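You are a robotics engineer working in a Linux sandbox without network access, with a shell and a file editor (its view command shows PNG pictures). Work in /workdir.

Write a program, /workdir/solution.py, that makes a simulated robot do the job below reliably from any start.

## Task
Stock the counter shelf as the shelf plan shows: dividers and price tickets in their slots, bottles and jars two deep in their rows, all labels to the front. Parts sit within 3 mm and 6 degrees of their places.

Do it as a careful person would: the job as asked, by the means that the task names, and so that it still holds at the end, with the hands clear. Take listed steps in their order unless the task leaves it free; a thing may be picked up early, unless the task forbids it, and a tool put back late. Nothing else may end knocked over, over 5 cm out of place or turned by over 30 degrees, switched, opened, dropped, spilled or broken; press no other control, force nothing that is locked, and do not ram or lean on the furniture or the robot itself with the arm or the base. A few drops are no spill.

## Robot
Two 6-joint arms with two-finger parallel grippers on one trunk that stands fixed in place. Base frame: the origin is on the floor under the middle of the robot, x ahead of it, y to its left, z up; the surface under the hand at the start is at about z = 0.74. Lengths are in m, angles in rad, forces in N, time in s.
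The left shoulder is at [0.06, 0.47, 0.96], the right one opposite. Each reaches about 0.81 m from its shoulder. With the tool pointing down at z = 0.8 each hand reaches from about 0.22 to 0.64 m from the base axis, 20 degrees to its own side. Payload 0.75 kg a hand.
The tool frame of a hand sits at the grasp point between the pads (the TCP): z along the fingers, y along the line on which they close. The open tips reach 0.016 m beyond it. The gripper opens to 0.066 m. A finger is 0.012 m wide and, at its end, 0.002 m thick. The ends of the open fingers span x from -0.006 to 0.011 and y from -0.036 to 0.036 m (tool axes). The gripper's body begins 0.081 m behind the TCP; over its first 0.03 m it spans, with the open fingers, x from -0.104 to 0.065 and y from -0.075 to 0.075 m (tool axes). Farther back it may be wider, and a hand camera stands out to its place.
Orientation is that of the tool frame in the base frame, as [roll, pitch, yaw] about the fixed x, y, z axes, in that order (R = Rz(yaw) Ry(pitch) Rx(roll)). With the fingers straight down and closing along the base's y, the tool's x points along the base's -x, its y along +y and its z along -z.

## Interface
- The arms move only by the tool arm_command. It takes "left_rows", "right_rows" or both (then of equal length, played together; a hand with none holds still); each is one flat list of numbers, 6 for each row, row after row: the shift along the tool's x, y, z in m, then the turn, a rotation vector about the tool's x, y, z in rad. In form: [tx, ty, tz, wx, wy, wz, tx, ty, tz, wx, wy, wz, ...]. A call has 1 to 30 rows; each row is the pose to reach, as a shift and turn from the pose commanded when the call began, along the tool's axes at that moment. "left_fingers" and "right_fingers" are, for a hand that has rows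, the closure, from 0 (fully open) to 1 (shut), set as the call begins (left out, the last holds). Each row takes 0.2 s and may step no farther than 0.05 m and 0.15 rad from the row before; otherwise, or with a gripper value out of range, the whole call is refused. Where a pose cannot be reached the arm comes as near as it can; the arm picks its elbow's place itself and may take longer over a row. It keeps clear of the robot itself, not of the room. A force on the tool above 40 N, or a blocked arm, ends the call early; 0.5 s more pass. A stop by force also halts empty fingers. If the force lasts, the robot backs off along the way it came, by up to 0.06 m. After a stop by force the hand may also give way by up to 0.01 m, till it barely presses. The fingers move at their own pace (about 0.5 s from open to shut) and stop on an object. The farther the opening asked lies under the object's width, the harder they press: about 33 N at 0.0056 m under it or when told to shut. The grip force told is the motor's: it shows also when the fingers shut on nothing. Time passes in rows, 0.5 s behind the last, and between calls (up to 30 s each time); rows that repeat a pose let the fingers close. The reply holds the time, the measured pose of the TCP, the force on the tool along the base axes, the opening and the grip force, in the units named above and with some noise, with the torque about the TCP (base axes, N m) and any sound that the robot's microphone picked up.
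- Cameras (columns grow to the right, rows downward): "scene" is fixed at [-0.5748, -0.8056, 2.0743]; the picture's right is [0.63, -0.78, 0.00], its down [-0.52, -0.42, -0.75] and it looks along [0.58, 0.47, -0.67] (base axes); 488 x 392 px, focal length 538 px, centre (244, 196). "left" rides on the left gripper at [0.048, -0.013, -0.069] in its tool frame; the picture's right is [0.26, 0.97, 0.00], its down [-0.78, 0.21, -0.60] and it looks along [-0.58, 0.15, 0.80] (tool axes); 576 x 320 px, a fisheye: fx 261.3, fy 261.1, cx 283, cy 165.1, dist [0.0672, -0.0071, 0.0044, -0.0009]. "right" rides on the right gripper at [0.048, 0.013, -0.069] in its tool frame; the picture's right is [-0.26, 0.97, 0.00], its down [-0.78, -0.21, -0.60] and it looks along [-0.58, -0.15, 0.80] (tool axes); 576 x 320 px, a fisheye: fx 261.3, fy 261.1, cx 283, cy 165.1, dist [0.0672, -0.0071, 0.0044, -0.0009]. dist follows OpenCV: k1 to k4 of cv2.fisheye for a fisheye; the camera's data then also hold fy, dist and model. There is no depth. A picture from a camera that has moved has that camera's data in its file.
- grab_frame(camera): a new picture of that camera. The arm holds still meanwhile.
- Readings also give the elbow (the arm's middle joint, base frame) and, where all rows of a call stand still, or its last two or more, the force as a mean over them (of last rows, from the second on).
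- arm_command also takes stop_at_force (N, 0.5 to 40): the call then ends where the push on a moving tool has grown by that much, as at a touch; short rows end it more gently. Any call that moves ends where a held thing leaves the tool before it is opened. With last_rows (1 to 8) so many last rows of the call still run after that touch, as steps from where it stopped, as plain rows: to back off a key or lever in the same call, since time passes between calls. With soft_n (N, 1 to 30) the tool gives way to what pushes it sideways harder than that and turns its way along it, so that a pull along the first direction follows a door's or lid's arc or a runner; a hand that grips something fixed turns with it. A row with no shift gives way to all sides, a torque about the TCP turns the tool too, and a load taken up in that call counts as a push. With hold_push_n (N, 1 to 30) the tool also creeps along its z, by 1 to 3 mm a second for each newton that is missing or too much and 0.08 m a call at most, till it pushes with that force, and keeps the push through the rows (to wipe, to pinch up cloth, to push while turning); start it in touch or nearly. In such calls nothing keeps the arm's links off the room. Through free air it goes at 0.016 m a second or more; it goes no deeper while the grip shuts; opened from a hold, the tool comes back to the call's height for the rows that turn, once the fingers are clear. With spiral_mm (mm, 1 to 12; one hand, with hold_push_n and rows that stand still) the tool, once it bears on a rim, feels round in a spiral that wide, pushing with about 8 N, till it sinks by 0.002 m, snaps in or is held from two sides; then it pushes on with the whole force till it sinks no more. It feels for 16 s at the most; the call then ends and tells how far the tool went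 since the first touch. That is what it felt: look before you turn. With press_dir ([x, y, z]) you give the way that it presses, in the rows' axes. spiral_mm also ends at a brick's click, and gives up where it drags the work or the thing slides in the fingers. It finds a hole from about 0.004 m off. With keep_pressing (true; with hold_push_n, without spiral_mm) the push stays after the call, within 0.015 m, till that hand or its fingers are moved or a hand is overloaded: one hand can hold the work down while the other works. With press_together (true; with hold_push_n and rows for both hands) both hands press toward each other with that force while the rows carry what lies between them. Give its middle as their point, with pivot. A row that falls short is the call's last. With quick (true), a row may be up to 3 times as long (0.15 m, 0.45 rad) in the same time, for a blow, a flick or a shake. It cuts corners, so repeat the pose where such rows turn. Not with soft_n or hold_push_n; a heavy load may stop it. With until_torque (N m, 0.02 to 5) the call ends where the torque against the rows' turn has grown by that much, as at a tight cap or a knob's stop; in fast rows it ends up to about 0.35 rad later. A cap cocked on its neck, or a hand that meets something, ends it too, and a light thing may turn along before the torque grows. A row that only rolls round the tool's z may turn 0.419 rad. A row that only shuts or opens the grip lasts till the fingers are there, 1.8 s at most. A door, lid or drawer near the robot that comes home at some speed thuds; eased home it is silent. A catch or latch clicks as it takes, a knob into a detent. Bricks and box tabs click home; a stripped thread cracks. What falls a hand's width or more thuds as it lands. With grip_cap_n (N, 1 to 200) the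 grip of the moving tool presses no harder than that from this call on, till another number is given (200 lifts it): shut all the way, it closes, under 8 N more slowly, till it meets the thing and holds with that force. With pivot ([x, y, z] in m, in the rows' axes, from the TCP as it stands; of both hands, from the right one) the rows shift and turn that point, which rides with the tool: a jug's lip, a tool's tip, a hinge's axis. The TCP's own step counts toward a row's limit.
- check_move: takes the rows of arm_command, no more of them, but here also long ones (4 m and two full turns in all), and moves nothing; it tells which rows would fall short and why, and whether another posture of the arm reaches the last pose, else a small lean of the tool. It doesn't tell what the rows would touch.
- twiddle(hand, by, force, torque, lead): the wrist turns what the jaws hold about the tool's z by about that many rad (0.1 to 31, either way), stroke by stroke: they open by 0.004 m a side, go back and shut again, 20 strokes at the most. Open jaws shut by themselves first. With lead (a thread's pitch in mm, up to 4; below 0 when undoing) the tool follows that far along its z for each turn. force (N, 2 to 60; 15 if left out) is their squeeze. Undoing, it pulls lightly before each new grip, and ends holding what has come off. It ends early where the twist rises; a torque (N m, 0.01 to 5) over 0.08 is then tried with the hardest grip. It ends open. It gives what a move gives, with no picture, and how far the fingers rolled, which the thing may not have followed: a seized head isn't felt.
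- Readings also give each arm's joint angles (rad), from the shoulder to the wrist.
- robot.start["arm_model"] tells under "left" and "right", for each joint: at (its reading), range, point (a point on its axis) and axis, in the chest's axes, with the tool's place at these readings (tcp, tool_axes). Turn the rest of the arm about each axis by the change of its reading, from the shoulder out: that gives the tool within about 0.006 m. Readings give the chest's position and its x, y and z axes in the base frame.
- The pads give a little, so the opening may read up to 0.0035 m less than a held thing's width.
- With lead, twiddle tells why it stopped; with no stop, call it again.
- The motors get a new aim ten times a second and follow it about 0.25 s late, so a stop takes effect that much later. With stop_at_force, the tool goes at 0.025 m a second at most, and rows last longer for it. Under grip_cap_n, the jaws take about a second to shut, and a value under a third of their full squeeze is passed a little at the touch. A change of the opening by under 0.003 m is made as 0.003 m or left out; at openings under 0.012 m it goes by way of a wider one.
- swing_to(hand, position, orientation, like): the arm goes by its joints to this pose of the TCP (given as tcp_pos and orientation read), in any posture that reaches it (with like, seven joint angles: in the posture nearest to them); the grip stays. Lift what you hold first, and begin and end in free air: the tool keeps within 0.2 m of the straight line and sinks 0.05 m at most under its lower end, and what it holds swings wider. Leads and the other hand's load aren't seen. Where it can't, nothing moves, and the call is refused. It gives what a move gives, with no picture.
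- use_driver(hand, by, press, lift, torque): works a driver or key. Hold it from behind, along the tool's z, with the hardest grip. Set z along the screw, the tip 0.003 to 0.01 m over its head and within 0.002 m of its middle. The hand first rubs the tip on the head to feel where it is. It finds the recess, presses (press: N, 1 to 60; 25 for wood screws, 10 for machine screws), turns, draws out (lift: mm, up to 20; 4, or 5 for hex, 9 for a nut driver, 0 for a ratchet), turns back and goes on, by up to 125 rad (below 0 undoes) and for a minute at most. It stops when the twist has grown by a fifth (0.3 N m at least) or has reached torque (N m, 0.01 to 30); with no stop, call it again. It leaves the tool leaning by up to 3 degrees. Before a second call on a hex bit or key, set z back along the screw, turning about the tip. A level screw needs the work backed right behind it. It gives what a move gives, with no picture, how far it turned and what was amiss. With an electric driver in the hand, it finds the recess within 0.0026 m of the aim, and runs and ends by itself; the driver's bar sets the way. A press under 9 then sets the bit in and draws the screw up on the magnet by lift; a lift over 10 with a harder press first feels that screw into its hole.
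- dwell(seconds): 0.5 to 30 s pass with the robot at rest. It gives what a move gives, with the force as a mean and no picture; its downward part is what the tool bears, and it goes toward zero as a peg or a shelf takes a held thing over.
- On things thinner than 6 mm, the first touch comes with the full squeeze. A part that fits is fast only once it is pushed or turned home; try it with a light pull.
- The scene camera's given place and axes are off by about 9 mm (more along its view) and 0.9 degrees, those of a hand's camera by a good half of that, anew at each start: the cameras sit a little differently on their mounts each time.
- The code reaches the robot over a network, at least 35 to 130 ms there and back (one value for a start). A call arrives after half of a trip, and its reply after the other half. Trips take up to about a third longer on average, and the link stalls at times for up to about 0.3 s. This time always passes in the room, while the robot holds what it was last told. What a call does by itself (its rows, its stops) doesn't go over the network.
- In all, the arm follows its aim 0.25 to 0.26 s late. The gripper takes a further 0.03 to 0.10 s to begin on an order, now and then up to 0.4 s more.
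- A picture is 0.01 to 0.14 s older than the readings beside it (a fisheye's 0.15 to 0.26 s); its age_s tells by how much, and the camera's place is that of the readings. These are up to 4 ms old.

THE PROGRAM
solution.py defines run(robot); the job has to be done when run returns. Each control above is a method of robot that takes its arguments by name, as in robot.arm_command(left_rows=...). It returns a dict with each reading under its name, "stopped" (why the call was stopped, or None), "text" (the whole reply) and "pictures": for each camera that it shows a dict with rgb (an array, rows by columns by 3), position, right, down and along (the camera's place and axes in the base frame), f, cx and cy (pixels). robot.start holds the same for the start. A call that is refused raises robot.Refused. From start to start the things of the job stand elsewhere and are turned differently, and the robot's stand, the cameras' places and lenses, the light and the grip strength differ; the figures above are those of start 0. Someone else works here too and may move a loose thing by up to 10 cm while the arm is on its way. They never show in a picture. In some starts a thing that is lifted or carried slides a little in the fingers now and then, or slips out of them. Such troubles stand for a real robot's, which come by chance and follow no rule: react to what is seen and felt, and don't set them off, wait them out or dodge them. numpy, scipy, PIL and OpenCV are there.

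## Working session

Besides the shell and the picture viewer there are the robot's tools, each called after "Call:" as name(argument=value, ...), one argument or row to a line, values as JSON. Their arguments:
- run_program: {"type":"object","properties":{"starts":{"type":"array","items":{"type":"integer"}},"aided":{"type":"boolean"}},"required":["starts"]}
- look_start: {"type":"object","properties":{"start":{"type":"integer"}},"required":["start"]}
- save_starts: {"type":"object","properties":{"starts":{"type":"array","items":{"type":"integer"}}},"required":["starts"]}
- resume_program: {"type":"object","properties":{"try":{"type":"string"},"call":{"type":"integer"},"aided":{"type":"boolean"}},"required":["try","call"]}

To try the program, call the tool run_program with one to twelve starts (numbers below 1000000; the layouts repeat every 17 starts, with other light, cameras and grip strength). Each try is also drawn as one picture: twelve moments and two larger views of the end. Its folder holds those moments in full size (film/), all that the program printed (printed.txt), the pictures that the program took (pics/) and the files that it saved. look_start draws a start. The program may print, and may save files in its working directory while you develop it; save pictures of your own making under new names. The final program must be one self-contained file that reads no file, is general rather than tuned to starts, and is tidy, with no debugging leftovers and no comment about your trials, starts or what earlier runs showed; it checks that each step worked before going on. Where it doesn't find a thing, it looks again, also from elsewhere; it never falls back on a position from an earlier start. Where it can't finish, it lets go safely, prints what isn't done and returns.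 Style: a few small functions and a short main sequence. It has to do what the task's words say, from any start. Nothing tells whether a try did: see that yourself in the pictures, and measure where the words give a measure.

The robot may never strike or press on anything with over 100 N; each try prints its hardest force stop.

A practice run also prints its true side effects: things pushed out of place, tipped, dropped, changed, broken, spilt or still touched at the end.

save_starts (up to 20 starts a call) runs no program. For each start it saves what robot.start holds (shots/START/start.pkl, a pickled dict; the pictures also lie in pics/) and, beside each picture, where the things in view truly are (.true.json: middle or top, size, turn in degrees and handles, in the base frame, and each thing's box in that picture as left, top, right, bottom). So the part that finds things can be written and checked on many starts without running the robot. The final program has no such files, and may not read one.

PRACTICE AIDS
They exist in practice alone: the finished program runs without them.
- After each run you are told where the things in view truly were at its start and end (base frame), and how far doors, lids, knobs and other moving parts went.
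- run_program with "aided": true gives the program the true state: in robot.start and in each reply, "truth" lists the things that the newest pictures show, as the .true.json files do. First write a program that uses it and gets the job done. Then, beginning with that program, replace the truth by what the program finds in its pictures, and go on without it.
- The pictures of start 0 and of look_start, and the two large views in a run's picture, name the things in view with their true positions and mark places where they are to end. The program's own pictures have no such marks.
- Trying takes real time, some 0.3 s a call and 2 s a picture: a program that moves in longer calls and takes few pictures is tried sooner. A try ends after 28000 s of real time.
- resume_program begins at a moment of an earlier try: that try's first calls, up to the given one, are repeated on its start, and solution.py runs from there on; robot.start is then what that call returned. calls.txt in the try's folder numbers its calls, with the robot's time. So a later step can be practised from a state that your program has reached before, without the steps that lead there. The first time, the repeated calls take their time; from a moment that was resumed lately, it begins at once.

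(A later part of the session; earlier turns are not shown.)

Call:
run_program(
  starts=[168,178,179,180,181,182,183,184,185,186,187,188],
  aided=true,
)

```text
start 168: the program ran to its end; ended at 1621 s after 723 calls; force stops 0; side effects: none; picture: runs/030_start168/film.png
truly, at the start (base frame, m): shelf divider middle [0.343, 0.463, 0.778], turned 2.0 degrees; shelf divider middle [0.344, 0.425, 0.778], turned 2.0 degrees; shelf divider middle [0.346, 0.387, 0.778], turned 2.0 degrees; shelf divider middle [0.347, 0.349, 0.778], turned 2.0 degrees; herb price ticket middle [0.319, 0.151, 0.772], turned -76.0 degrees; cheese price ticket middle [0.34, 0.071, 0.772], turned -76.0 degrees; coriander price ticket middle [0.361, -0.009, 0.772], turned -76.0 degrees; tandoori price ticket middle [0.381, -0.09, 0.772], turned -76.0 degrees; coriander sauce bottle middle [0.503, 0.432, 0.842], turned -53.0 degrees; coriander sauce bottle middle [0.506, 0.356, 0.842], turned -98.0 degrees; coriander sauce bottle middle [0.579, 0.435, 0.842], turned -138.0 degrees; coriander sauce bottle middle [0.582, 0.359, 0.842], turned -68.0 degrees; herb dip jar middle [0.415, -0.23, 0.788], turned -122.0 degrees; tandoori dip jar middle [0.413, -0.314, 0.788], turned -77.0 degrees; cheese dip jar middle [0.5, -0.232, 0.788], turned -52.0 degrees; herb dip jar middle [0.498, -0.316, 0.788], turned -87.0 degrees
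truly, at the end (base frame, m): shelf divider middle [0.52, 0.195, 0.788], turned 0.0 degrees; shelf divider middle [0.519, 0.115, 0.788], turned -180.0 degrees; shelf divider middle [0.52, 0.035, 0.788], turned 0.0 degrees; shelf divider middle [0.52, -0.044, 0.788], turned -180.0 degrees; herb price ticket middle [0.44, -0.005, 0.794], turned -90.0 degrees; cheese price ticket middle [0.44, -0.084, 0.794], turned -90.0 degrees; coriander price ticket middle [0.44, 0.195, 0.794], turned -90.0 degrees; tandoori price ticket middle [0.44, 0.075, 0.794], turned -90.0 degrees; coriander sauce bottle middle [0.555, 0.156, 0.868], turned -90.0 degrees; coriander sauce bottle middle [0.556, 0.236, 0.868], turned -90.0 degrees; coriander sauce bottle middle [0.485, 0.155, 0.868], turned -90.0 degrees; coriander sauce bottle middle [0.486, 0.235, 0.868], turned -87.0 degrees; herb dip jar middle [0.555, -0.004, 0.814], turned -89.0 degrees; tandoori dip jar middle [0.556, 0.076, 0.814], turned -95.0 degrees; cheese dip jar middle [0.555, -0.084, 0.814], turned -90.0 degrees; herb dip jar middle [0.485, -0.004, 0.814], turned -89.0 degrees
474 right arm has stopped: stopped in row 15 (right hand): t
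496 right arm has stopped: stopped in row 12 (right hand): t
547 right arm has stopped: stopped in row 8 (right hand): th
D+ D+ D+ D+ T+ T+ T+ T+ B- B+ B+ B+ B+ J- J- J+ J- J+ J+ J+ J- J+ J+

start 178: the program ran to its end; ended at 1542 s after 677 calls; force stops 0; side effects: none; picture: runs/030_start178/film.png
truly, at the start (base frame, m): shelf divider middle [0.404, 0.333, 0.778], turned 12.0 degrees; shelf divider middle [0.412, 0.296, 0.778], turned 12.0 degrees; shelf divider middle [0.421, 0.258, 0.778], turned 12.0 degrees; shelf divider middle [0.429, 0.221, 0.778], turned 12.0 degrees; herb price ticket middle [0.38, 0.082, 0.772], turned -91.0 degrees; cheese price ticket middle [0.379, -0.001, 0.772], turned -91.0 degrees; coriander price ticket middle [0.378, -0.084, 0.772], turned -91.0 degrees; tandoori price ticket middle [0.376, -0.167, 0.772], turned -91.0 degrees; coriander sauce bottle middle [0.6, 0.35, 0.842], turned -61.0 degrees; coriander sauce bottle middle [0.592, 0.275, 0.842], turned -106.0 degrees; coriander sauce bottle middle [0.676, 0.342, 0.842], turned -146.0 degrees; coriander sauce bottle middle [0.667, 0.267, 0.842], turned -76.0 degrees; herb dip jar middle [0.405, -0.31, 0.788], turned -139.0 degrees; tandoori dip jar middle [0.379, -0.389, 0.788], turned -94.0 degrees; cheese dip jar middle [0.486, -0.337, 0.788], turned -69.0 degrees; herb dip jar middle [0.459, -0.417, 0.788], turned -104.0 degrees
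truly, at the end (base frame, m): shelf divider middle [0.57, 0.095, 0.788], turned 0.0 degrees; shelf divider middle [0.57, 0.015, 0.788], turned 0.0 degrees; shelf divider middle [0.57, -0.065, 0.788], turned 180.0 degrees; shelf divider middle [0.57, -0.145, 0.788], turned 180.0 degrees; herb price ticket middle [0.49, -0.105, 0.794], turned -90.0 degrees; cheese price ticket middle [0.49, -0.185, 0.794], turned -90.0 degrees; coriander price ticket middle [0.49, 0.095, 0.794], turned -90.0 degrees; tandoori price ticket middle [0.49, -0.025, 0.794], turned -90.0 degrees; coriander sauce bottle middle [0.606, 0.134, 0.868], turned -92.0 degrees; coriander sauce bottle middle [0.605, 0.054, 0.868], turned -91.0 degrees; coriander sauce bottle middle [0.536, 0.136, 0.868], turned -90.0 degrees; coriander sauce bottle middle [0.535, 0.055, 0.868], turned -91.0 degrees; herb dip jar middle [0.604, -0.105, 0.814], turned -90.0 degrees; tandoori dip jar middle [0.606, -0.024, 0.814], turned -90.0 degrees; cheese dip jar middle [0.604, -0.185, 0.814], turned -90.0 degrees; herb dip jar middle [0.534, -0.105, 0.814], turned -91.0 degrees
618 right arm has stopped: stopped in row 11 (right hand): t
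D+ D+ D+ D+ T+ T+ T+ T+ B+ B+ B+ B- B+ J+ J+ J+ J+ J+ J- J+

start 179: the program ran to its end; ended at 1476 s after 638 calls; force stops 0; side effects: none; picture: runs/030_start179/film.png
truly, at the start (base frame, m): shelf divider middle [0.404, 0.447, 0.778], turned -34.0 degrees; shelf divider middle [0.383, 0.415, 0.778], turned -34.0 degrees; shelf divider middle [0.362, 0.384, 0.778], turned -34.0 degrees; shelf divider middle [0.34, 0.352, 0.778], turned -34.0 degrees; herb price ticket middle [0.313, 0.167, 0.772], turned -81.0 degrees; cheese price ticket middle [0.327, 0.085, 0.772], turned -81.0 degrees; coriander price ticket middle [0.34, 0.003, 0.772], turned -81.0 degrees; tandoori price ticket middle [0.354, -0.079, 0.772], turned -81.0 degrees; coriander sauce bottle middle [0.605, 0.354, 0.842], turned -20.0 degrees; coriander sauce bottle middle [0.649, 0.292, 0.842], turned -65.0 degrees; coriander sauce bottle middle [0.667, 0.398, 0.842], turned -105.0 degrees; coriander sauce bottle middle [0.711, 0.336, 0.842], turned -35.0 degrees; herb dip jar middle [0.385, -0.204, 0.788], turned -143.0 degrees; tandoori dip jar middle [0.352, -0.281, 0.788], turned -98.0 degrees; cheese dip jar middle [0.463, -0.237, 0.788], turned -73.0 degrees; herb dip jar middle [0.431, -0.314, 0.788], turned -108.0 degrees
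truly, at the end (base frame, m): shelf divider middle [0.52, -0.045, 0.788], turned 0.0 degrees; shelf divider middle [0.52, 0.035, 0.788], turned -180.0 degrees; shelf divider middle [0.52, 0.115, 0.788], turned -180.0 degrees; shelf divider middle [0.52, 0.195, 0.788], turned -180.0 degrees; herb price ticket middle [0.44, -0.005, 0.794], turned -90.0 degrees; cheese price ticket middle [0.44, -0.084, 0.794], turned -90.0 degrees; coriander price ticket middle [0.44, 0.195, 0.794], turned -90.0 degrees; tandoori price ticket middle [0.44, 0.076, 0.794], turned -90.0 degrees; coriander sauce bottle middle [0.555, 0.155, 0.868], turned -91.0 degrees; coriander sauce bottle middle [0.555, 0.235, 0.868], turned -91.0 degrees; coriander sauce bottle middle [0.484, 0.154, 0.868], turned -90.0 degrees; coriander sauce bottle middle [0.485, 0.234, 0.868], turned -90.0 degrees; herb dip jar middle [0.555, -0.005, 0.814], turned -91.0 degrees; tandoori dip jar middle [0.556, 0.075, 0.814], turned -90.0 degrees; cheese dip jar middle [0.555, -0.086, 0.814], turned -91.0 degrees; herb dip jar middle [0.486, -0.005, 0.814], turned -90.0 degrees
D+ D+ D+ D+ T+ T+ T+ T+ B+ B+ B+ B- B- B+ J+ J+ J+ J+ J+ J+

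start 180: the program ran to its end; ended at 1982 s after 832 calls; force stops 0; side effects: none; picture: runs/030_start180/film.png
truly, at the start (base frame, m): shelf divider middle [0.477, 0.424, 0.778], turned -16.0 degrees; shelf divider middle [0.466, 0.387, 0.778], turned -16.0 degrees; shelf divider middle [0.455, 0.351, 0.778], turned -16.0 degrees; shelf divider middle [0.445, 0.314, 0.778], turned -16.0 degrees; herb price ticket middle [0.444, 0.185, 0.772], turned -87.0 degrees; cheese price ticket middle [0.449, 0.102, 0.772], turned -87.0 degrees; coriander price ticket middle [0.454, 0.019, 0.772], turned -87.0 degrees; tandoori price ticket middle [0.459, -0.064, 0.772], turned -87.0 degrees; coriander sauce bottle middle [0.748, 0.378, 0.842], turned -58.0 degrees; coriander sauce bottle middle [0.744, 0.302, 0.842], turned -103.0 degrees; coriander sauce bottle middle [0.824, 0.374, 0.842], turned -143.0 degrees; coriander sauce bottle middle [0.82, 0.298, 0.842], turned -73.0 degrees; herb dip jar middle [0.486, -0.253, 0.788], turned -127.0 degrees; tandoori dip jar middle [0.476, -0.337, 0.788], turned -82.0 degrees; cheese dip jar middle [0.571, -0.263, 0.788], turned -57.0 degrees; herb dip jar middle [0.561, -0.347, 0.788], turned -92.0 degrees
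truly, at the end (base frame, m): shelf divider middle [0.62, -0.094, 0.788], turned -180.0 degrees; shelf divider middle [0.62, -0.014, 0.788], turned -180.0 degrees; shelf divider middle [0.619, 0.065, 0.788], turned 0.0 degrees; shelf divider middle [0.62, 0.145, 0.788], turned 0.0 degrees; herb price ticket middle [0.54, -0.055, 0.794], turned -90.0 degrees; cheese price ticket middle [0.54, -0.134, 0.794], turned -90.0 degrees; coriander price ticket middle [0.54, 0.145, 0.794], turned -90.0 degrees; tandoori price ticket middle [0.54, 0.025, 0.794], turned -90.0 degrees; coriander sauce bottle middle [0.655, 0.185, 0.868], turned -91.0 degrees; coriander sauce bottle middle [0.654, 0.106, 0.868], turned -89.0 degrees; coriander sauce bottle middle [0.585, 0.184, 0.868], turned -91.0 degrees; coriander sauce bottle middle [0.585, 0.105, 0.868], turned -89.0 degrees; herb dip jar middle [0.656, -0.054, 0.814], turned -90.0 degrees; tandoori dip jar middle [0.656, 0.026, 0.814], turned -90.0 degrees; cheese dip jar middle [0.655, -0.135, 0.814], turned -91.0 degrees; herb dip jar middle [0.586, -0.055, 0.814], turned -89.0 degrees
D+ D+ D+ D+ T+ T+ T+ T+ B+ B- B+ B- B+ B- B- B- B- B+ J+ J+ J+ J+ J+ J+

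start 181: the program ran to its end; ended at 1896 s after 791 calls; force stops 0; side effects: none; picture: runs/030_start181/film.png
truly, at the start (base frame, m): shelf divider middle [0.54, 0.442, 0.778], turned -1.0 degrees; shelf divider middle [0.54, 0.404, 0.778], turned -1.0 degrees; shelf divider middle [0.54, 0.366, 0.778], turned -1.0 degrees; shelf divider middle [0.539, 0.328, 0.778], turned -1.0 degrees; herb price ticket middle [0.467, 0.182, 0.772], turned -92.0 degrees; cheese price ticket middle [0.463, 0.099, 0.772], turned -92.0 degrees; coriander price ticket middle [0.459, 0.016, 0.772], turned -92.0 degrees; tandoori price ticket middle [0.456, -0.067, 0.772], turned -92.0 degrees; coriander sauce bottle middle [0.711, 0.402, 0.842], turned -76.0 degrees; coriander sauce bottle middle [0.684, 0.331, 0.842], turned -121.0 degrees; coriander sauce bottle middle [0.782, 0.375, 0.842], turned -161.0 degrees; coriander sauce bottle middle [0.755, 0.304, 0.842], turned -91.0 degrees; herb dip jar middle [0.497, -0.273, 0.788], turned -136.0 degrees; tandoori dip jar middle [0.473, -0.353, 0.788], turned -91.0 degrees; cheese dip jar middle [0.578, -0.296, 0.788], turned -66.0 degrees; herb dip jar middle [0.555, -0.377, 0.788], turned -101.0 degrees
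truly, at the end (base frame, m): shelf divider middle [0.62, 0.065, 0.788], turned 0.0 degrees; shelf divider middle [0.62, -0.095, 0.788], turned -180.0 degrees; shelf divider middle [0.62, -0.015, 0.788], turned 180.0 degrees; shelf divider middle [0.62, 0.145, 0.788], turned 0.0 degrees; herb price ticket middle [0.54, -0.055, 0.794], turned -90.0 degrees; cheese price ticket middle [0.54, -0.135, 0.794], turned -90.0 degrees; coriander price ticket middle [0.54, 0.145, 0.794], turned -90.0 degrees; tandoori price ticket middle [0.54, 0.025, 0.794], turned -90.0 degrees; coriander sauce bottle middle [0.657, 0.184, 0.868], turned -91.0 degrees; coriander sauce bottle middle [0.656, 0.104, 0.868], turned -90.0 degrees; coriander sauce bottle middle [0.586, 0.184, 0.868], turned -90.0 degrees; coriander sauce bottle middle [0.586, 0.103, 0.868], turned -89.0 degrees; herb dip jar middle [0.655, -0.055, 0.814], turned -89.0 degrees; tandoori dip jar middle [0.655, 0.026, 0.814], turned -90.0 degrees; cheese dip jar middle [0.654, -0.135, 0.814], turned -90.0 degrees; herb dip jar middle [0.585, -0.054, 0.814], turned -89.0 degrees
D+ D+ D+ D+ T+ T+ T+ T+ B+ B+ B- B- B+ B- B+ J+ J+ J+ J+ J+ J+ B+ B+

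start 182: the program ran to its end; ended at 1534 s after 660 calls; force stops 0; side effects: none; picture: runs/030_start182/film.png
truly, at the start (base frame, m): shelf divider middle [0.457, 0.368, 0.778], turned -6.0 degrees; shelf divider middle [0.454, 0.33, 0.778], turned -6.0 degrees; shelf divider middle [0.45, 0.293, 0.778], turned -6.0 degrees; shelf divider middle [0.446, 0.255, 0.778], turned -6.0 degrees; herb price ticket middle [0.385, 0.125, 0.772], turned -97.0 degrees; cheese price ticket middle [0.375, 0.043, 0.772], turned -97.0 degrees; coriander price ticket middle [0.365, -0.039, 0.772], turned -97.0 degrees; tandoori price ticket middle [0.355, -0.122, 0.772], turned -97.0 degrees; coriander sauce bottle middle [0.638, 0.324, 0.842], turned -71.0 degrees; coriander sauce bottle middle [0.617, 0.251, 0.842], turned -116.0 degrees; coriander sauce bottle middle [0.711, 0.303, 0.842], turned -156.0 degrees; coriander sauce bottle middle [0.69, 0.23, 0.842], turned -86.0 degrees; herb dip jar middle [0.421, -0.321, 0.788], turned -142.0 degrees; tandoori dip jar middle [0.389, -0.399, 0.788], turned -97.0 degrees; cheese dip jar middle [0.5, -0.354, 0.788], turned -72.0 degrees; herb dip jar middle [0.468, -0.432, 0.788], turned -107.0 degrees
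truly, at the end (base frame, m): shelf divider middle [0.57, -0.145, 0.788], turned 180.0 degrees; shelf divider middle [0.57, -0.065, 0.788], turned 180.0 degrees; shelf divider middle [0.57, 0.015, 0.788], turned 0.0 degrees; shelf divider middle [0.57, 0.095, 0.788], turned 0.0 degrees; herb price ticket middle [0.49, -0.105, 0.794], turned -90.0 degrees; cheese price ticket middle [0.49, -0.185, 0.794], turned -90.0 degrees; coriander price ticket middle [0.49, 0.095, 0.794], turned -90.0 degrees; tandoori price ticket middle [0.49, -0.025, 0.794], turned -90.0 degrees; coriander sauce bottle middle [0.605, 0.136, 0.868], turned -91.0 degrees; coriander sauce bottle middle [0.605, 0.055, 0.868], turned -90.0 degrees; coriander sauce bottle middle [0.535, 0.134, 0.868], turned -89.0 degrees; coriander sauce bottle middle [0.534, 0.055, 0.868], turned -90.0 degrees; herb dip jar middle [0.606, -0.105, 0.814], turned -90.0 degrees; tandoori dip jar middle [0.605, -0.025, 0.814], turned -91.0 degrees; cheese dip jar middle [0.604, -0.185, 0.814], turned -90.0 degrees; herb dip jar middle [0.535, -0.104, 0.814], turned -90.0 degrees
D+ D+ D+ D+ T+ T+ T+ T+ B+ B+ B- B+ B- B+ J+ J+ J+ J+ J+ J+

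start 183: the program ran to its end; ended at 1655 s after 717 calls; force stops 0; side effects: none; picture: runs/030_start183/film.png
truly, at the start (base frame, m): shelf divider middle [0.366, 0.268, 0.778], turned 9.0 degrees; shelf divider middle [0.372, 0.231, 0.778], turned 9.0 degrees; shelf divider middle [0.378, 0.193, 0.778], turned 9.0 degrees; shelf divider middle [0.384, 0.156, 0.778], turned 9.0 degrees; herb price ticket middle [0.309, 0.054, 0.772], turned -92.0 degrees; cheese price ticket middle [0.307, -0.029, 0.772], turned -92.0 degrees; coriander price ticket middle [0.305, -0.112, 0.772], turned -92.0 degrees; tandoori price ticket middle [0.302, -0.195, 0.772], turned -92.0 degrees; coriander sauce bottle middle [0.611, 0.285, 0.842], turned -71.0 degrees; coriander sauce bottle middle [0.59, 0.212, 0.842], turned -116.0 degrees; coriander sauce bottle middle [0.684, 0.264, 0.842], turned -156.0 degrees; coriander sauce bottle middle [0.662, 0.191, 0.842], turned -86.0 degrees; herb dip jar middle [0.466, -0.373, 0.788], turned -141.0 degrees; tandoori dip jar middle [0.436, -0.451, 0.788], turned -96.0 degrees; cheese dip jar middle [0.546, -0.403, 0.788], turned -71.0 degrees; herb dip jar middle [0.516, -0.482, 0.788], turned -106.0 degrees
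truly, at the end (base frame, m): shelf divider middle [0.52, 0.045, 0.788], turned -180.0 degrees; shelf divider middle [0.52, -0.035, 0.788], turned 0.0 degrees; shelf divider middle [0.52, -0.115, 0.788], turned 180.0 degrees; shelf divider middle [0.52, -0.195, 0.788], turned 180.0 degrees; herb price ticket middle [0.44, -0.155, 0.794], turned -90.0 degrees; cheese price ticket middle [0.44, -0.235, 0.794], turned -90.0 degrees; coriander price ticket middle [0.44, 0.045, 0.794], turned -90.0 degrees; tandoori price ticket middle [0.44, -0.075, 0.794], turned -90.0 degrees; coriander sauce bottle middle [0.555, 0.085, 0.868], turned -91.0 degrees; coriander sauce bottle middle [0.557, 0.005, 0.868], turned -90.0 degrees; coriander sauce bottle middle [0.485, 0.085, 0.868], turned -89.0 degrees; coriander sauce bottle middle [0.485, 0.004, 0.868], turned -92.0 degrees; herb dip jar middle [0.555, -0.155, 0.814], turned -91.0 degrees; tandoori dip jar middle [0.556, -0.075, 0.814], turned -91.0 degrees; cheese dip jar middle [0.554, -0.235, 0.814], turned -91.0 degrees; herb dip jar middle [0.486, -0.154, 0.814], turned -90.0 degrees
610 right arm has stopped: stopped in row 11 (right hand): t
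D+ D+ D+ D+ T+ T+ T+ T+ B+ B- B+ B+ B- B+ J+ J+ J+ J- J+ J+ J+

start 184: the program ran to its end; ended at 1762 s after 774 calls; force stops 0; side effects: none; picture: runs/030_start184/film.png
truly, at the start (base frame, m): shelf divider middle [0.429, 0.357, 0.778], turned -23.0 degrees; shelf divider middle [0.414, 0.322, 0.778], turned -23.0 degrees; shelf divider middle [0.399, 0.287, 0.778], turned -23.0 degrees; shelf divider middle [0.384, 0.252, 0.778], turned -23.0 degrees; herb price ticket middle [0.356, 0.114, 0.772], turned -83.0 degrees; cheese price ticket middle [0.366, 0.031, 0.772], turned -83.0 degrees; coriander price ticket middle [0.376, -0.051, 0.772], turned -83.0 degrees; tandoori price ticket middle [0.386, -0.134, 0.772], turned -83.0 degrees; coriander sauce bottle middle [0.642, 0.346, 0.842], turned -68.0 degrees; coriander sauce bottle middle [0.625, 0.272, 0.842], turned -113.0 degrees; coriander sauce bottle middle [0.716, 0.329, 0.842], turned -153.0 degrees; coriander sauce bottle middle [0.699, 0.255, 0.842], turned -83.0 degrees; herb dip jar middle [0.356, -0.365, 0.788], turned -110.0 degrees; tandoori dip jar middle [0.371, -0.448, 0.788], turned -65.0 degrees; cheese dip jar middle [0.44, -0.35, 0.788], turned -40.0 degrees; herb dip jar middle [0.455, -0.432, 0.788], turned -75.0 degrees
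truly, at the end (base frame, m): shelf divider middle [0.52, -0.145, 0.788], turned 180.0 degrees; shelf divider middle [0.52, -0.065, 0.788], turned -180.0 degrees; shelf divider middle [0.52, 0.015, 0.788], turned -180.0 degrees; shelf divider middle [0.52, 0.095, 0.788], turned -180.0 degrees; herb price ticket middle [0.44, -0.105, 0.794], turned -90.0 degrees; cheese price ticket middle [0.44, -0.185, 0.794], turned -90.0 degrees; coriander price ticket middle [0.44, 0.095, 0.794], turned -90.0 degrees; tandoori price ticket middle [0.44, -0.025, 0.794], turned -90.0 degrees; coriander sauce bottle middle [0.554, 0.136, 0.868], turned -89.0 degrees; coriander sauce bottle middle [0.555, 0.055, 0.868], turned -91.0 degrees; coriander sauce bottle middle [0.485, 0.135, 0.868], turned -91.0 degrees; coriander sauce bottle middle [0.486, 0.056, 0.868], turned -92.0 degrees; herb dip jar middle [0.556, -0.105, 0.814], turned -86.0 degrees; tandoori dip jar middle [0.556, -0.025, 0.814], turned -86.0 degrees; cheese dip jar middle [0.555, -0.184, 0.814], turned -90.0 degrees; herb dip jar middle [0.485, -0.104, 0.814], turned -89.0 degrees
592 right arm has stopped: stopped in row 27 (right hand): t
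D+ D+ D+ D+ T+ T+ T+ T+ B+ B- B- B+ B- B+ B- B+ J+ J- J- J+ J+ J+ J+ J- J+

start 185: the program ran to its end; ended at 1685 s after 753 calls; force stops 0; side effects: none; picture: runs/030_start185/film.png
truly, at the start (base frame, m): shelf divider middle [0.343, 0.463, 0.778], turned 2.0 degrees; shelf divider middle [0.344, 0.425, 0.778], turned 2.0 degrees; shelf divider middle [0.346, 0.387, 0.778], turned 2.0 degrees; shelf divider middle [0.347, 0.349, 0.778], turned 2.0 degrees; herb price ticket middle [0.319, 0.151, 0.772], turned -76.0 degrees; cheese price ticket middle [0.34, 0.071, 0.772], turned -76.0 degrees; coriander price ticket middle [0.361, -0.009, 0.772], turned -76.0 degrees; tandoori price ticket middle [0.381, -0.09, 0.772], turned -76.0 degrees; coriander sauce bottle middle [0.503, 0.432, 0.842], turned -53.0 degrees; coriander sauce bottle middle [0.506, 0.356, 0.842], turned -98.0 degrees; coriander sauce bottle middle [0.579, 0.435, 0.842], turned -138.0 degrees; coriander sauce bottle middle [0.582, 0.359, 0.842], turned -68.0 degrees; herb dip jar middle [0.415, -0.23, 0.788], turned -122.0 degrees; tandoori dip jar middle [0.413, -0.314, 0.788], turned -77.0 degrees; cheese dip jar middle [0.5, -0.232, 0.788], turned -52.0 degrees; herb dip jar middle [0.498, -0.316, 0.788], turned -87.0 degrees
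truly, at the end (base frame, m): shelf divider middle [0.52, 0.195, 0.788], turned 0.0 degrees; shelf divider middle [0.52, 0.115, 0.788], turned -180.0 degrees; shelf divider middle [0.52, 0.035, 0.788], turned 0.0 degrees; shelf divider middle [0.521, -0.045, 0.788], turned 180.0 degrees; herb price ticket middle [0.44, -0.005, 0.794], turned -90.0 degrees; cheese price ticket middle [0.44, -0.084, 0.794], turned -90.0 degrees; coriander price ticket middle [0.44, 0.195, 0.794], turned -90.0 degrees; tandoori price ticket middle [0.44, 0.075, 0.794], turned -90.0 degrees; coriander sauce bottle middle [0.556, 0.155, 0.868], turned -92.0 degrees; coriander sauce bottle middle [0.555, 0.236, 0.868], turned -92.0 degrees; coriander sauce bottle middle [0.484, 0.155, 0.868], turned -91.0 degrees; coriander sauce bottle middle [0.484, 0.235, 0.868], turned -92.0 degrees; herb dip jar middle [0.554, -0.006, 0.814], turned -89.0 degrees; tandoori dip jar middle [0.556, 0.075, 0.814], turned -90.0 degrees; cheese dip jar middle [0.554, -0.085, 0.814], turned -90.0 degrees; herb dip jar middle [0.484, -0.005, 0.814], turned -89.0 degrees
D+ D+ D+ D+ T- T+ T+ T+ T+ B+ B- B+ B- B+ B+ J+ J+ J+ J+ J+ J+ B+

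start 186: the program ran to its end; ended at 1425 s after 616 calls; force stops 0; side effects: none; picture: runs/030_start186/film.png
truly, at the start (base frame, m): shelf divider middle [0.346, 0.283, 0.778], turned -3.0 degrees; shelf divider middle [0.344, 0.245, 0.778], turned -3.0 degrees; shelf divider middle [0.343, 0.207, 0.778], turned -3.0 degrees; shelf divider middle [0.341, 0.169, 0.778], turned -3.0 degrees; herb price ticket middle [0.327, 0.082, 0.772], turned -87.0 degrees; cheese price ticket middle [0.332, -0.001, 0.772], turned -87.0 degrees; coriander price ticket middle [0.337, -0.084, 0.772], turned -87.0 degrees; tandoori price ticket middle [0.342, -0.167, 0.772], turned -87.0 degrees; coriander sauce bottle middle [0.5, 0.302, 0.842], turned -50.0 degrees; coriander sauce bottle middle [0.507, 0.227, 0.842], turned -95.0 degrees; coriander sauce bottle middle [0.576, 0.309, 0.842], turned -135.0 degrees; coriander sauce bottle middle [0.582, 0.233, 0.842], turned -65.0 degrees; herb dip jar middle [0.325, -0.418, 0.788], turned -105.0 degrees; tandoori dip jar middle [0.346, -0.499, 0.788], turned -60.0 degrees; cheese dip jar middle [0.407, -0.396, 0.788], turned -35.0 degrees; herb dip jar middle [0.428, -0.477, 0.788], turned -70.0 degrees
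truly, at the end (base frame, m): shelf divider middle [0.521, -0.195, 0.788], turned -180.0 degrees; shelf divider middle [0.521, -0.114, 0.788], turned -180.0 degrees; shelf divider middle [0.52, -0.035, 0.788], turned 0.0 degrees; shelf divider middle [0.52, 0.045, 0.788], turned -180.0 degrees; herb price ticket middle [0.44, -0.154, 0.794], turned -90.0 degrees; cheese price ticket middle [0.44, -0.234, 0.794], turned -90.0 degrees; coriander price ticket middle [0.44, 0.045, 0.794], turned -90.0 degrees; tandoori price ticket middle [0.44, -0.074, 0.794], turned -90.0 degrees; coriander sauce bottle middle [0.555, 0.004, 0.868], turned -91.0 degrees; coriander sauce bottle middle [0.555, 0.085, 0.868], turned -89.0 degrees; coriander sauce bottle middle [0.486, 0.005, 0.868], turned -89.0 degrees; coriander sauce bottle middle [0.485, 0.086, 0.868], turned -91.0 degrees; herb dip jar middle [0.556, -0.154, 0.814], turned -91.0 degrees; tandoori dip jar middle [0.555, -0.074, 0.814], turned -90.0 degrees; cheese dip jar middle [0.556, -0.234, 0.814], turned -90.0 degrees; herb dip jar middle [0.485, -0.155, 0.814], turned -90.0 degrees
D+ D+ D+ D+ T+ T+ T+ T+ B+ B+ B+ B+ J+ J+ J+ J+ J+ J+

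start 187: the program ran to its end; ended at 1759 s after 788 calls; force stops 0; side effects: none; picture: runs/030_start187/film.png
truly, at the start (base frame, m): shelf divider middle [0.411, 0.341, 0.778], turned 13.0 degrees; shelf divider middle [0.42, 0.304, 0.778], turned 13.0 degrees; shelf divider middle [0.429, 0.267, 0.778], turned 13.0 degrees; shelf divider middle [0.437, 0.23, 0.778], turned 13.0 degrees; herb price ticket middle [0.378, 0.078, 0.772], turned -98.0 degrees; cheese price ticket middle [0.366, -0.004, 0.772], turned -98.0 degrees; coriander price ticket middle [0.354, -0.086, 0.772], turned -98.0 degrees; tandoori price ticket middle [0.343, -0.169, 0.772], turned -98.0 degrees; coriander sauce bottle middle [0.618, 0.32, 0.842], turned -69.0 degrees; coriander sauce bottle middle [0.6, 0.247, 0.842], turned -114.0 degrees; coriander sauce bottle middle [0.692, 0.302, 0.842], turned -154.0 degrees; coriander sauce bottle middle [0.673, 0.228, 0.842], turned -84.0 degrees; herb dip jar middle [0.382, -0.296, 0.788], turned -136.0 degrees; tandoori dip jar middle [0.36, -0.377, 0.788], turned -91.0 degrees; cheese dip jar middle [0.464, -0.319, 0.788], turned -66.0 degrees; herb dip jar middle [0.441, -0.4, 0.788], turned -101.0 degrees
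truly, at the end (base frame, m): shelf divider middle [0.52, 0.095, 0.788], turned 0.0 degrees; shelf divider middle [0.52, 0.015, 0.788], turned 0.0 degrees; shelf divider middle [0.52, -0.065, 0.788], turned -180.0 degrees; shelf divider middle [0.52, -0.144, 0.788], turned -180.0 degrees; herb price ticket middle [0.44, -0.104, 0.794], turned -90.0 degrees; cheese price ticket middle [0.44, -0.184, 0.794], turned -90.0 degrees; coriander price ticket middle [0.44, 0.095, 0.794], turned -90.0 degrees; tandoori price ticket middle [0.44, -0.024, 0.794], turned -90.0 degrees; coriander sauce bottle middle [0.553, 0.135, 0.868], turned -90.0 degrees; coriander sauce bottle middle [0.555, 0.054, 0.868], turned -89.0 degrees; coriander sauce bottle middle [0.484, 0.135, 0.868], turned -89.0 degrees; coriander sauce bottle middle [0.486, 0.054, 0.868], turned -90.0 degrees; herb dip jar middle [0.556, -0.104, 0.814], turned -90.0 degrees; tandoori dip jar middle [0.556, -0.025, 0.814], turned -90.0 degrees; cheese dip jar middle [0.556, -0.185, 0.814], turned -90.0 degrees; herb dip jar middle [0.486, -0.106, 0.814], turned -90.0 degrees
D+ D+ D+ D+ T+ T+ T+ T+ B+ B+ B- B+ B- B+ J- J+ J- J+ J+ J- J+ J+ J+ B+ J+

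start 188: the program ran to its end; ended at 1433 s after 644 calls; force stops 0; side effects: none; picture: runs/030_start188/film.png
truly, at the start (base frame, m): shelf divider middle [0.355, 0.382, 0.778], turned 5.0 degrees; shelf divider middle [0.358, 0.344, 0.778], turned 5.0 degrees; shelf divider middle [0.361, 0.307, 0.778], turned 5.0 degrees; shelf divider middle [0.364, 0.269, 0.778], turned 5.0 degrees; herb price ticket middle [0.297, 0.141, 0.772], turned -92.0 degrees; cheese price ticket middle [0.295, 0.058, 0.772], turned -92.0 degrees; coriander price ticket middle [0.293, -0.025, 0.772], turned -92.0 degrees; tandoori price ticket middle [0.291, -0.108, 0.772], turned -92.0 degrees; coriander sauce bottle middle [0.584, 0.395, 0.842], turned -51.0 degrees; coriander sauce bottle middle [0.589, 0.319, 0.842], turned -96.0 degrees; coriander sauce bottle middle [0.659, 0.4, 0.842], turned -136.0 degrees; coriander sauce bottle middle [0.665, 0.325, 0.842], turned -66.0 degrees; herb dip jar middle [0.36, -0.272, 0.788], turned -126.0 degrees; tandoori dip jar middle [0.352, -0.355, 0.788], turned -81.0 degrees; cheese dip jar middle [0.445, -0.281, 0.788], turned -56.0 degrees; herb dip jar middle [0.436, -0.364, 0.788], turned -91.0 degrees
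truly, at the end (base frame, m): shelf divider middle [0.52, 0.145, 0.788], turned -180.0 degrees; shelf divider middle [0.52, 0.065, 0.788], turned -180.0 degrees; shelf divider middle [0.52, -0.015, 0.788], turned 0.0 degrees; shelf divider middle [0.52, -0.095, 0.788], turned 180.0 degrees; herb price ticket middle [0.44, -0.055, 0.794], turned -90.0 degrees; cheese price ticket middle [0.44, -0.135, 0.794], turned -90.0 degrees; coriander price ticket middle [0.44, 0.145, 0.794], turned -90.0 degrees; tandoori price ticket middle [0.44, 0.025, 0.794], turned -90.0 degrees; coriander sauce bottle middle [0.554, 0.105, 0.868], turned -91.0 degrees; coriander sauce bottle middle [0.555, 0.184, 0.868], turned -89.0 degrees; coriander sauce bottle middle [0.486, 0.105, 0.868], turned -91.0 degrees; coriander sauce bottle middle [0.485, 0.186, 0.868], turned -91.0 degrees; herb dip jar middle [0.555, -0.056, 0.814], turned -90.0 degrees; tandoori dip jar middle [0.555, 0.025, 0.814], turned -90.0 degrees; cheese dip jar middle [0.556, -0.135, 0.814], turned -91.0 degrees; herb dip jar middle [0.485, -0.053, 0.814], turned -89.0 degrees
D+ D+ D+ D+ T+ T+ T+ T+ B+ B- B+ B+ B+ J+ J+ J+ J+ J+ J+
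```

```bash
cd /workdir && export OMP_NUM_THREADS=1 OPENBLAS_NUM_THREADS=1 && python3 tmp/a1.py '030_*' 2>&1 | tail -40
```

```text
tart168
tart178
tart179
tart180
tart181
    B(np.int64(0), np.int64(1))@744 true 1.1 -2.0 est 1.1 -1.7 dead 0.6 -0.5 rev 1.1 -1.8
    B(np.int64(1), np.int64(2))@770 true 2.0 -1.0 est 0.8 -0.4 dead -0.0 -0.5 rev 1.5 -0.7
tart182
tart183
tart184
tart185
tart186
tart187
tart188
B 48 true, est err, dead err, review err, later shift
 mean [ 0.13 -0.12 -0.15 -0.06 -0.25 -0.02 -0.37 -0.28  0.    0.  ] 
 sd   [0.81 0.75 0.68 0.68 0.76 0.72 0.43 0.49 0.   0.  ]
J 48 true, est err, dead err, review err, later shift
 mean [ 0.24  0.32 -0.1  -0.06 -0.27 -0.3  -0.28 -0.13  0.    0.  ] 
 sd   [0.74 0.65 0.52 0.53 0.64 0.47 0.3  0.37 0.   0.  ]
```

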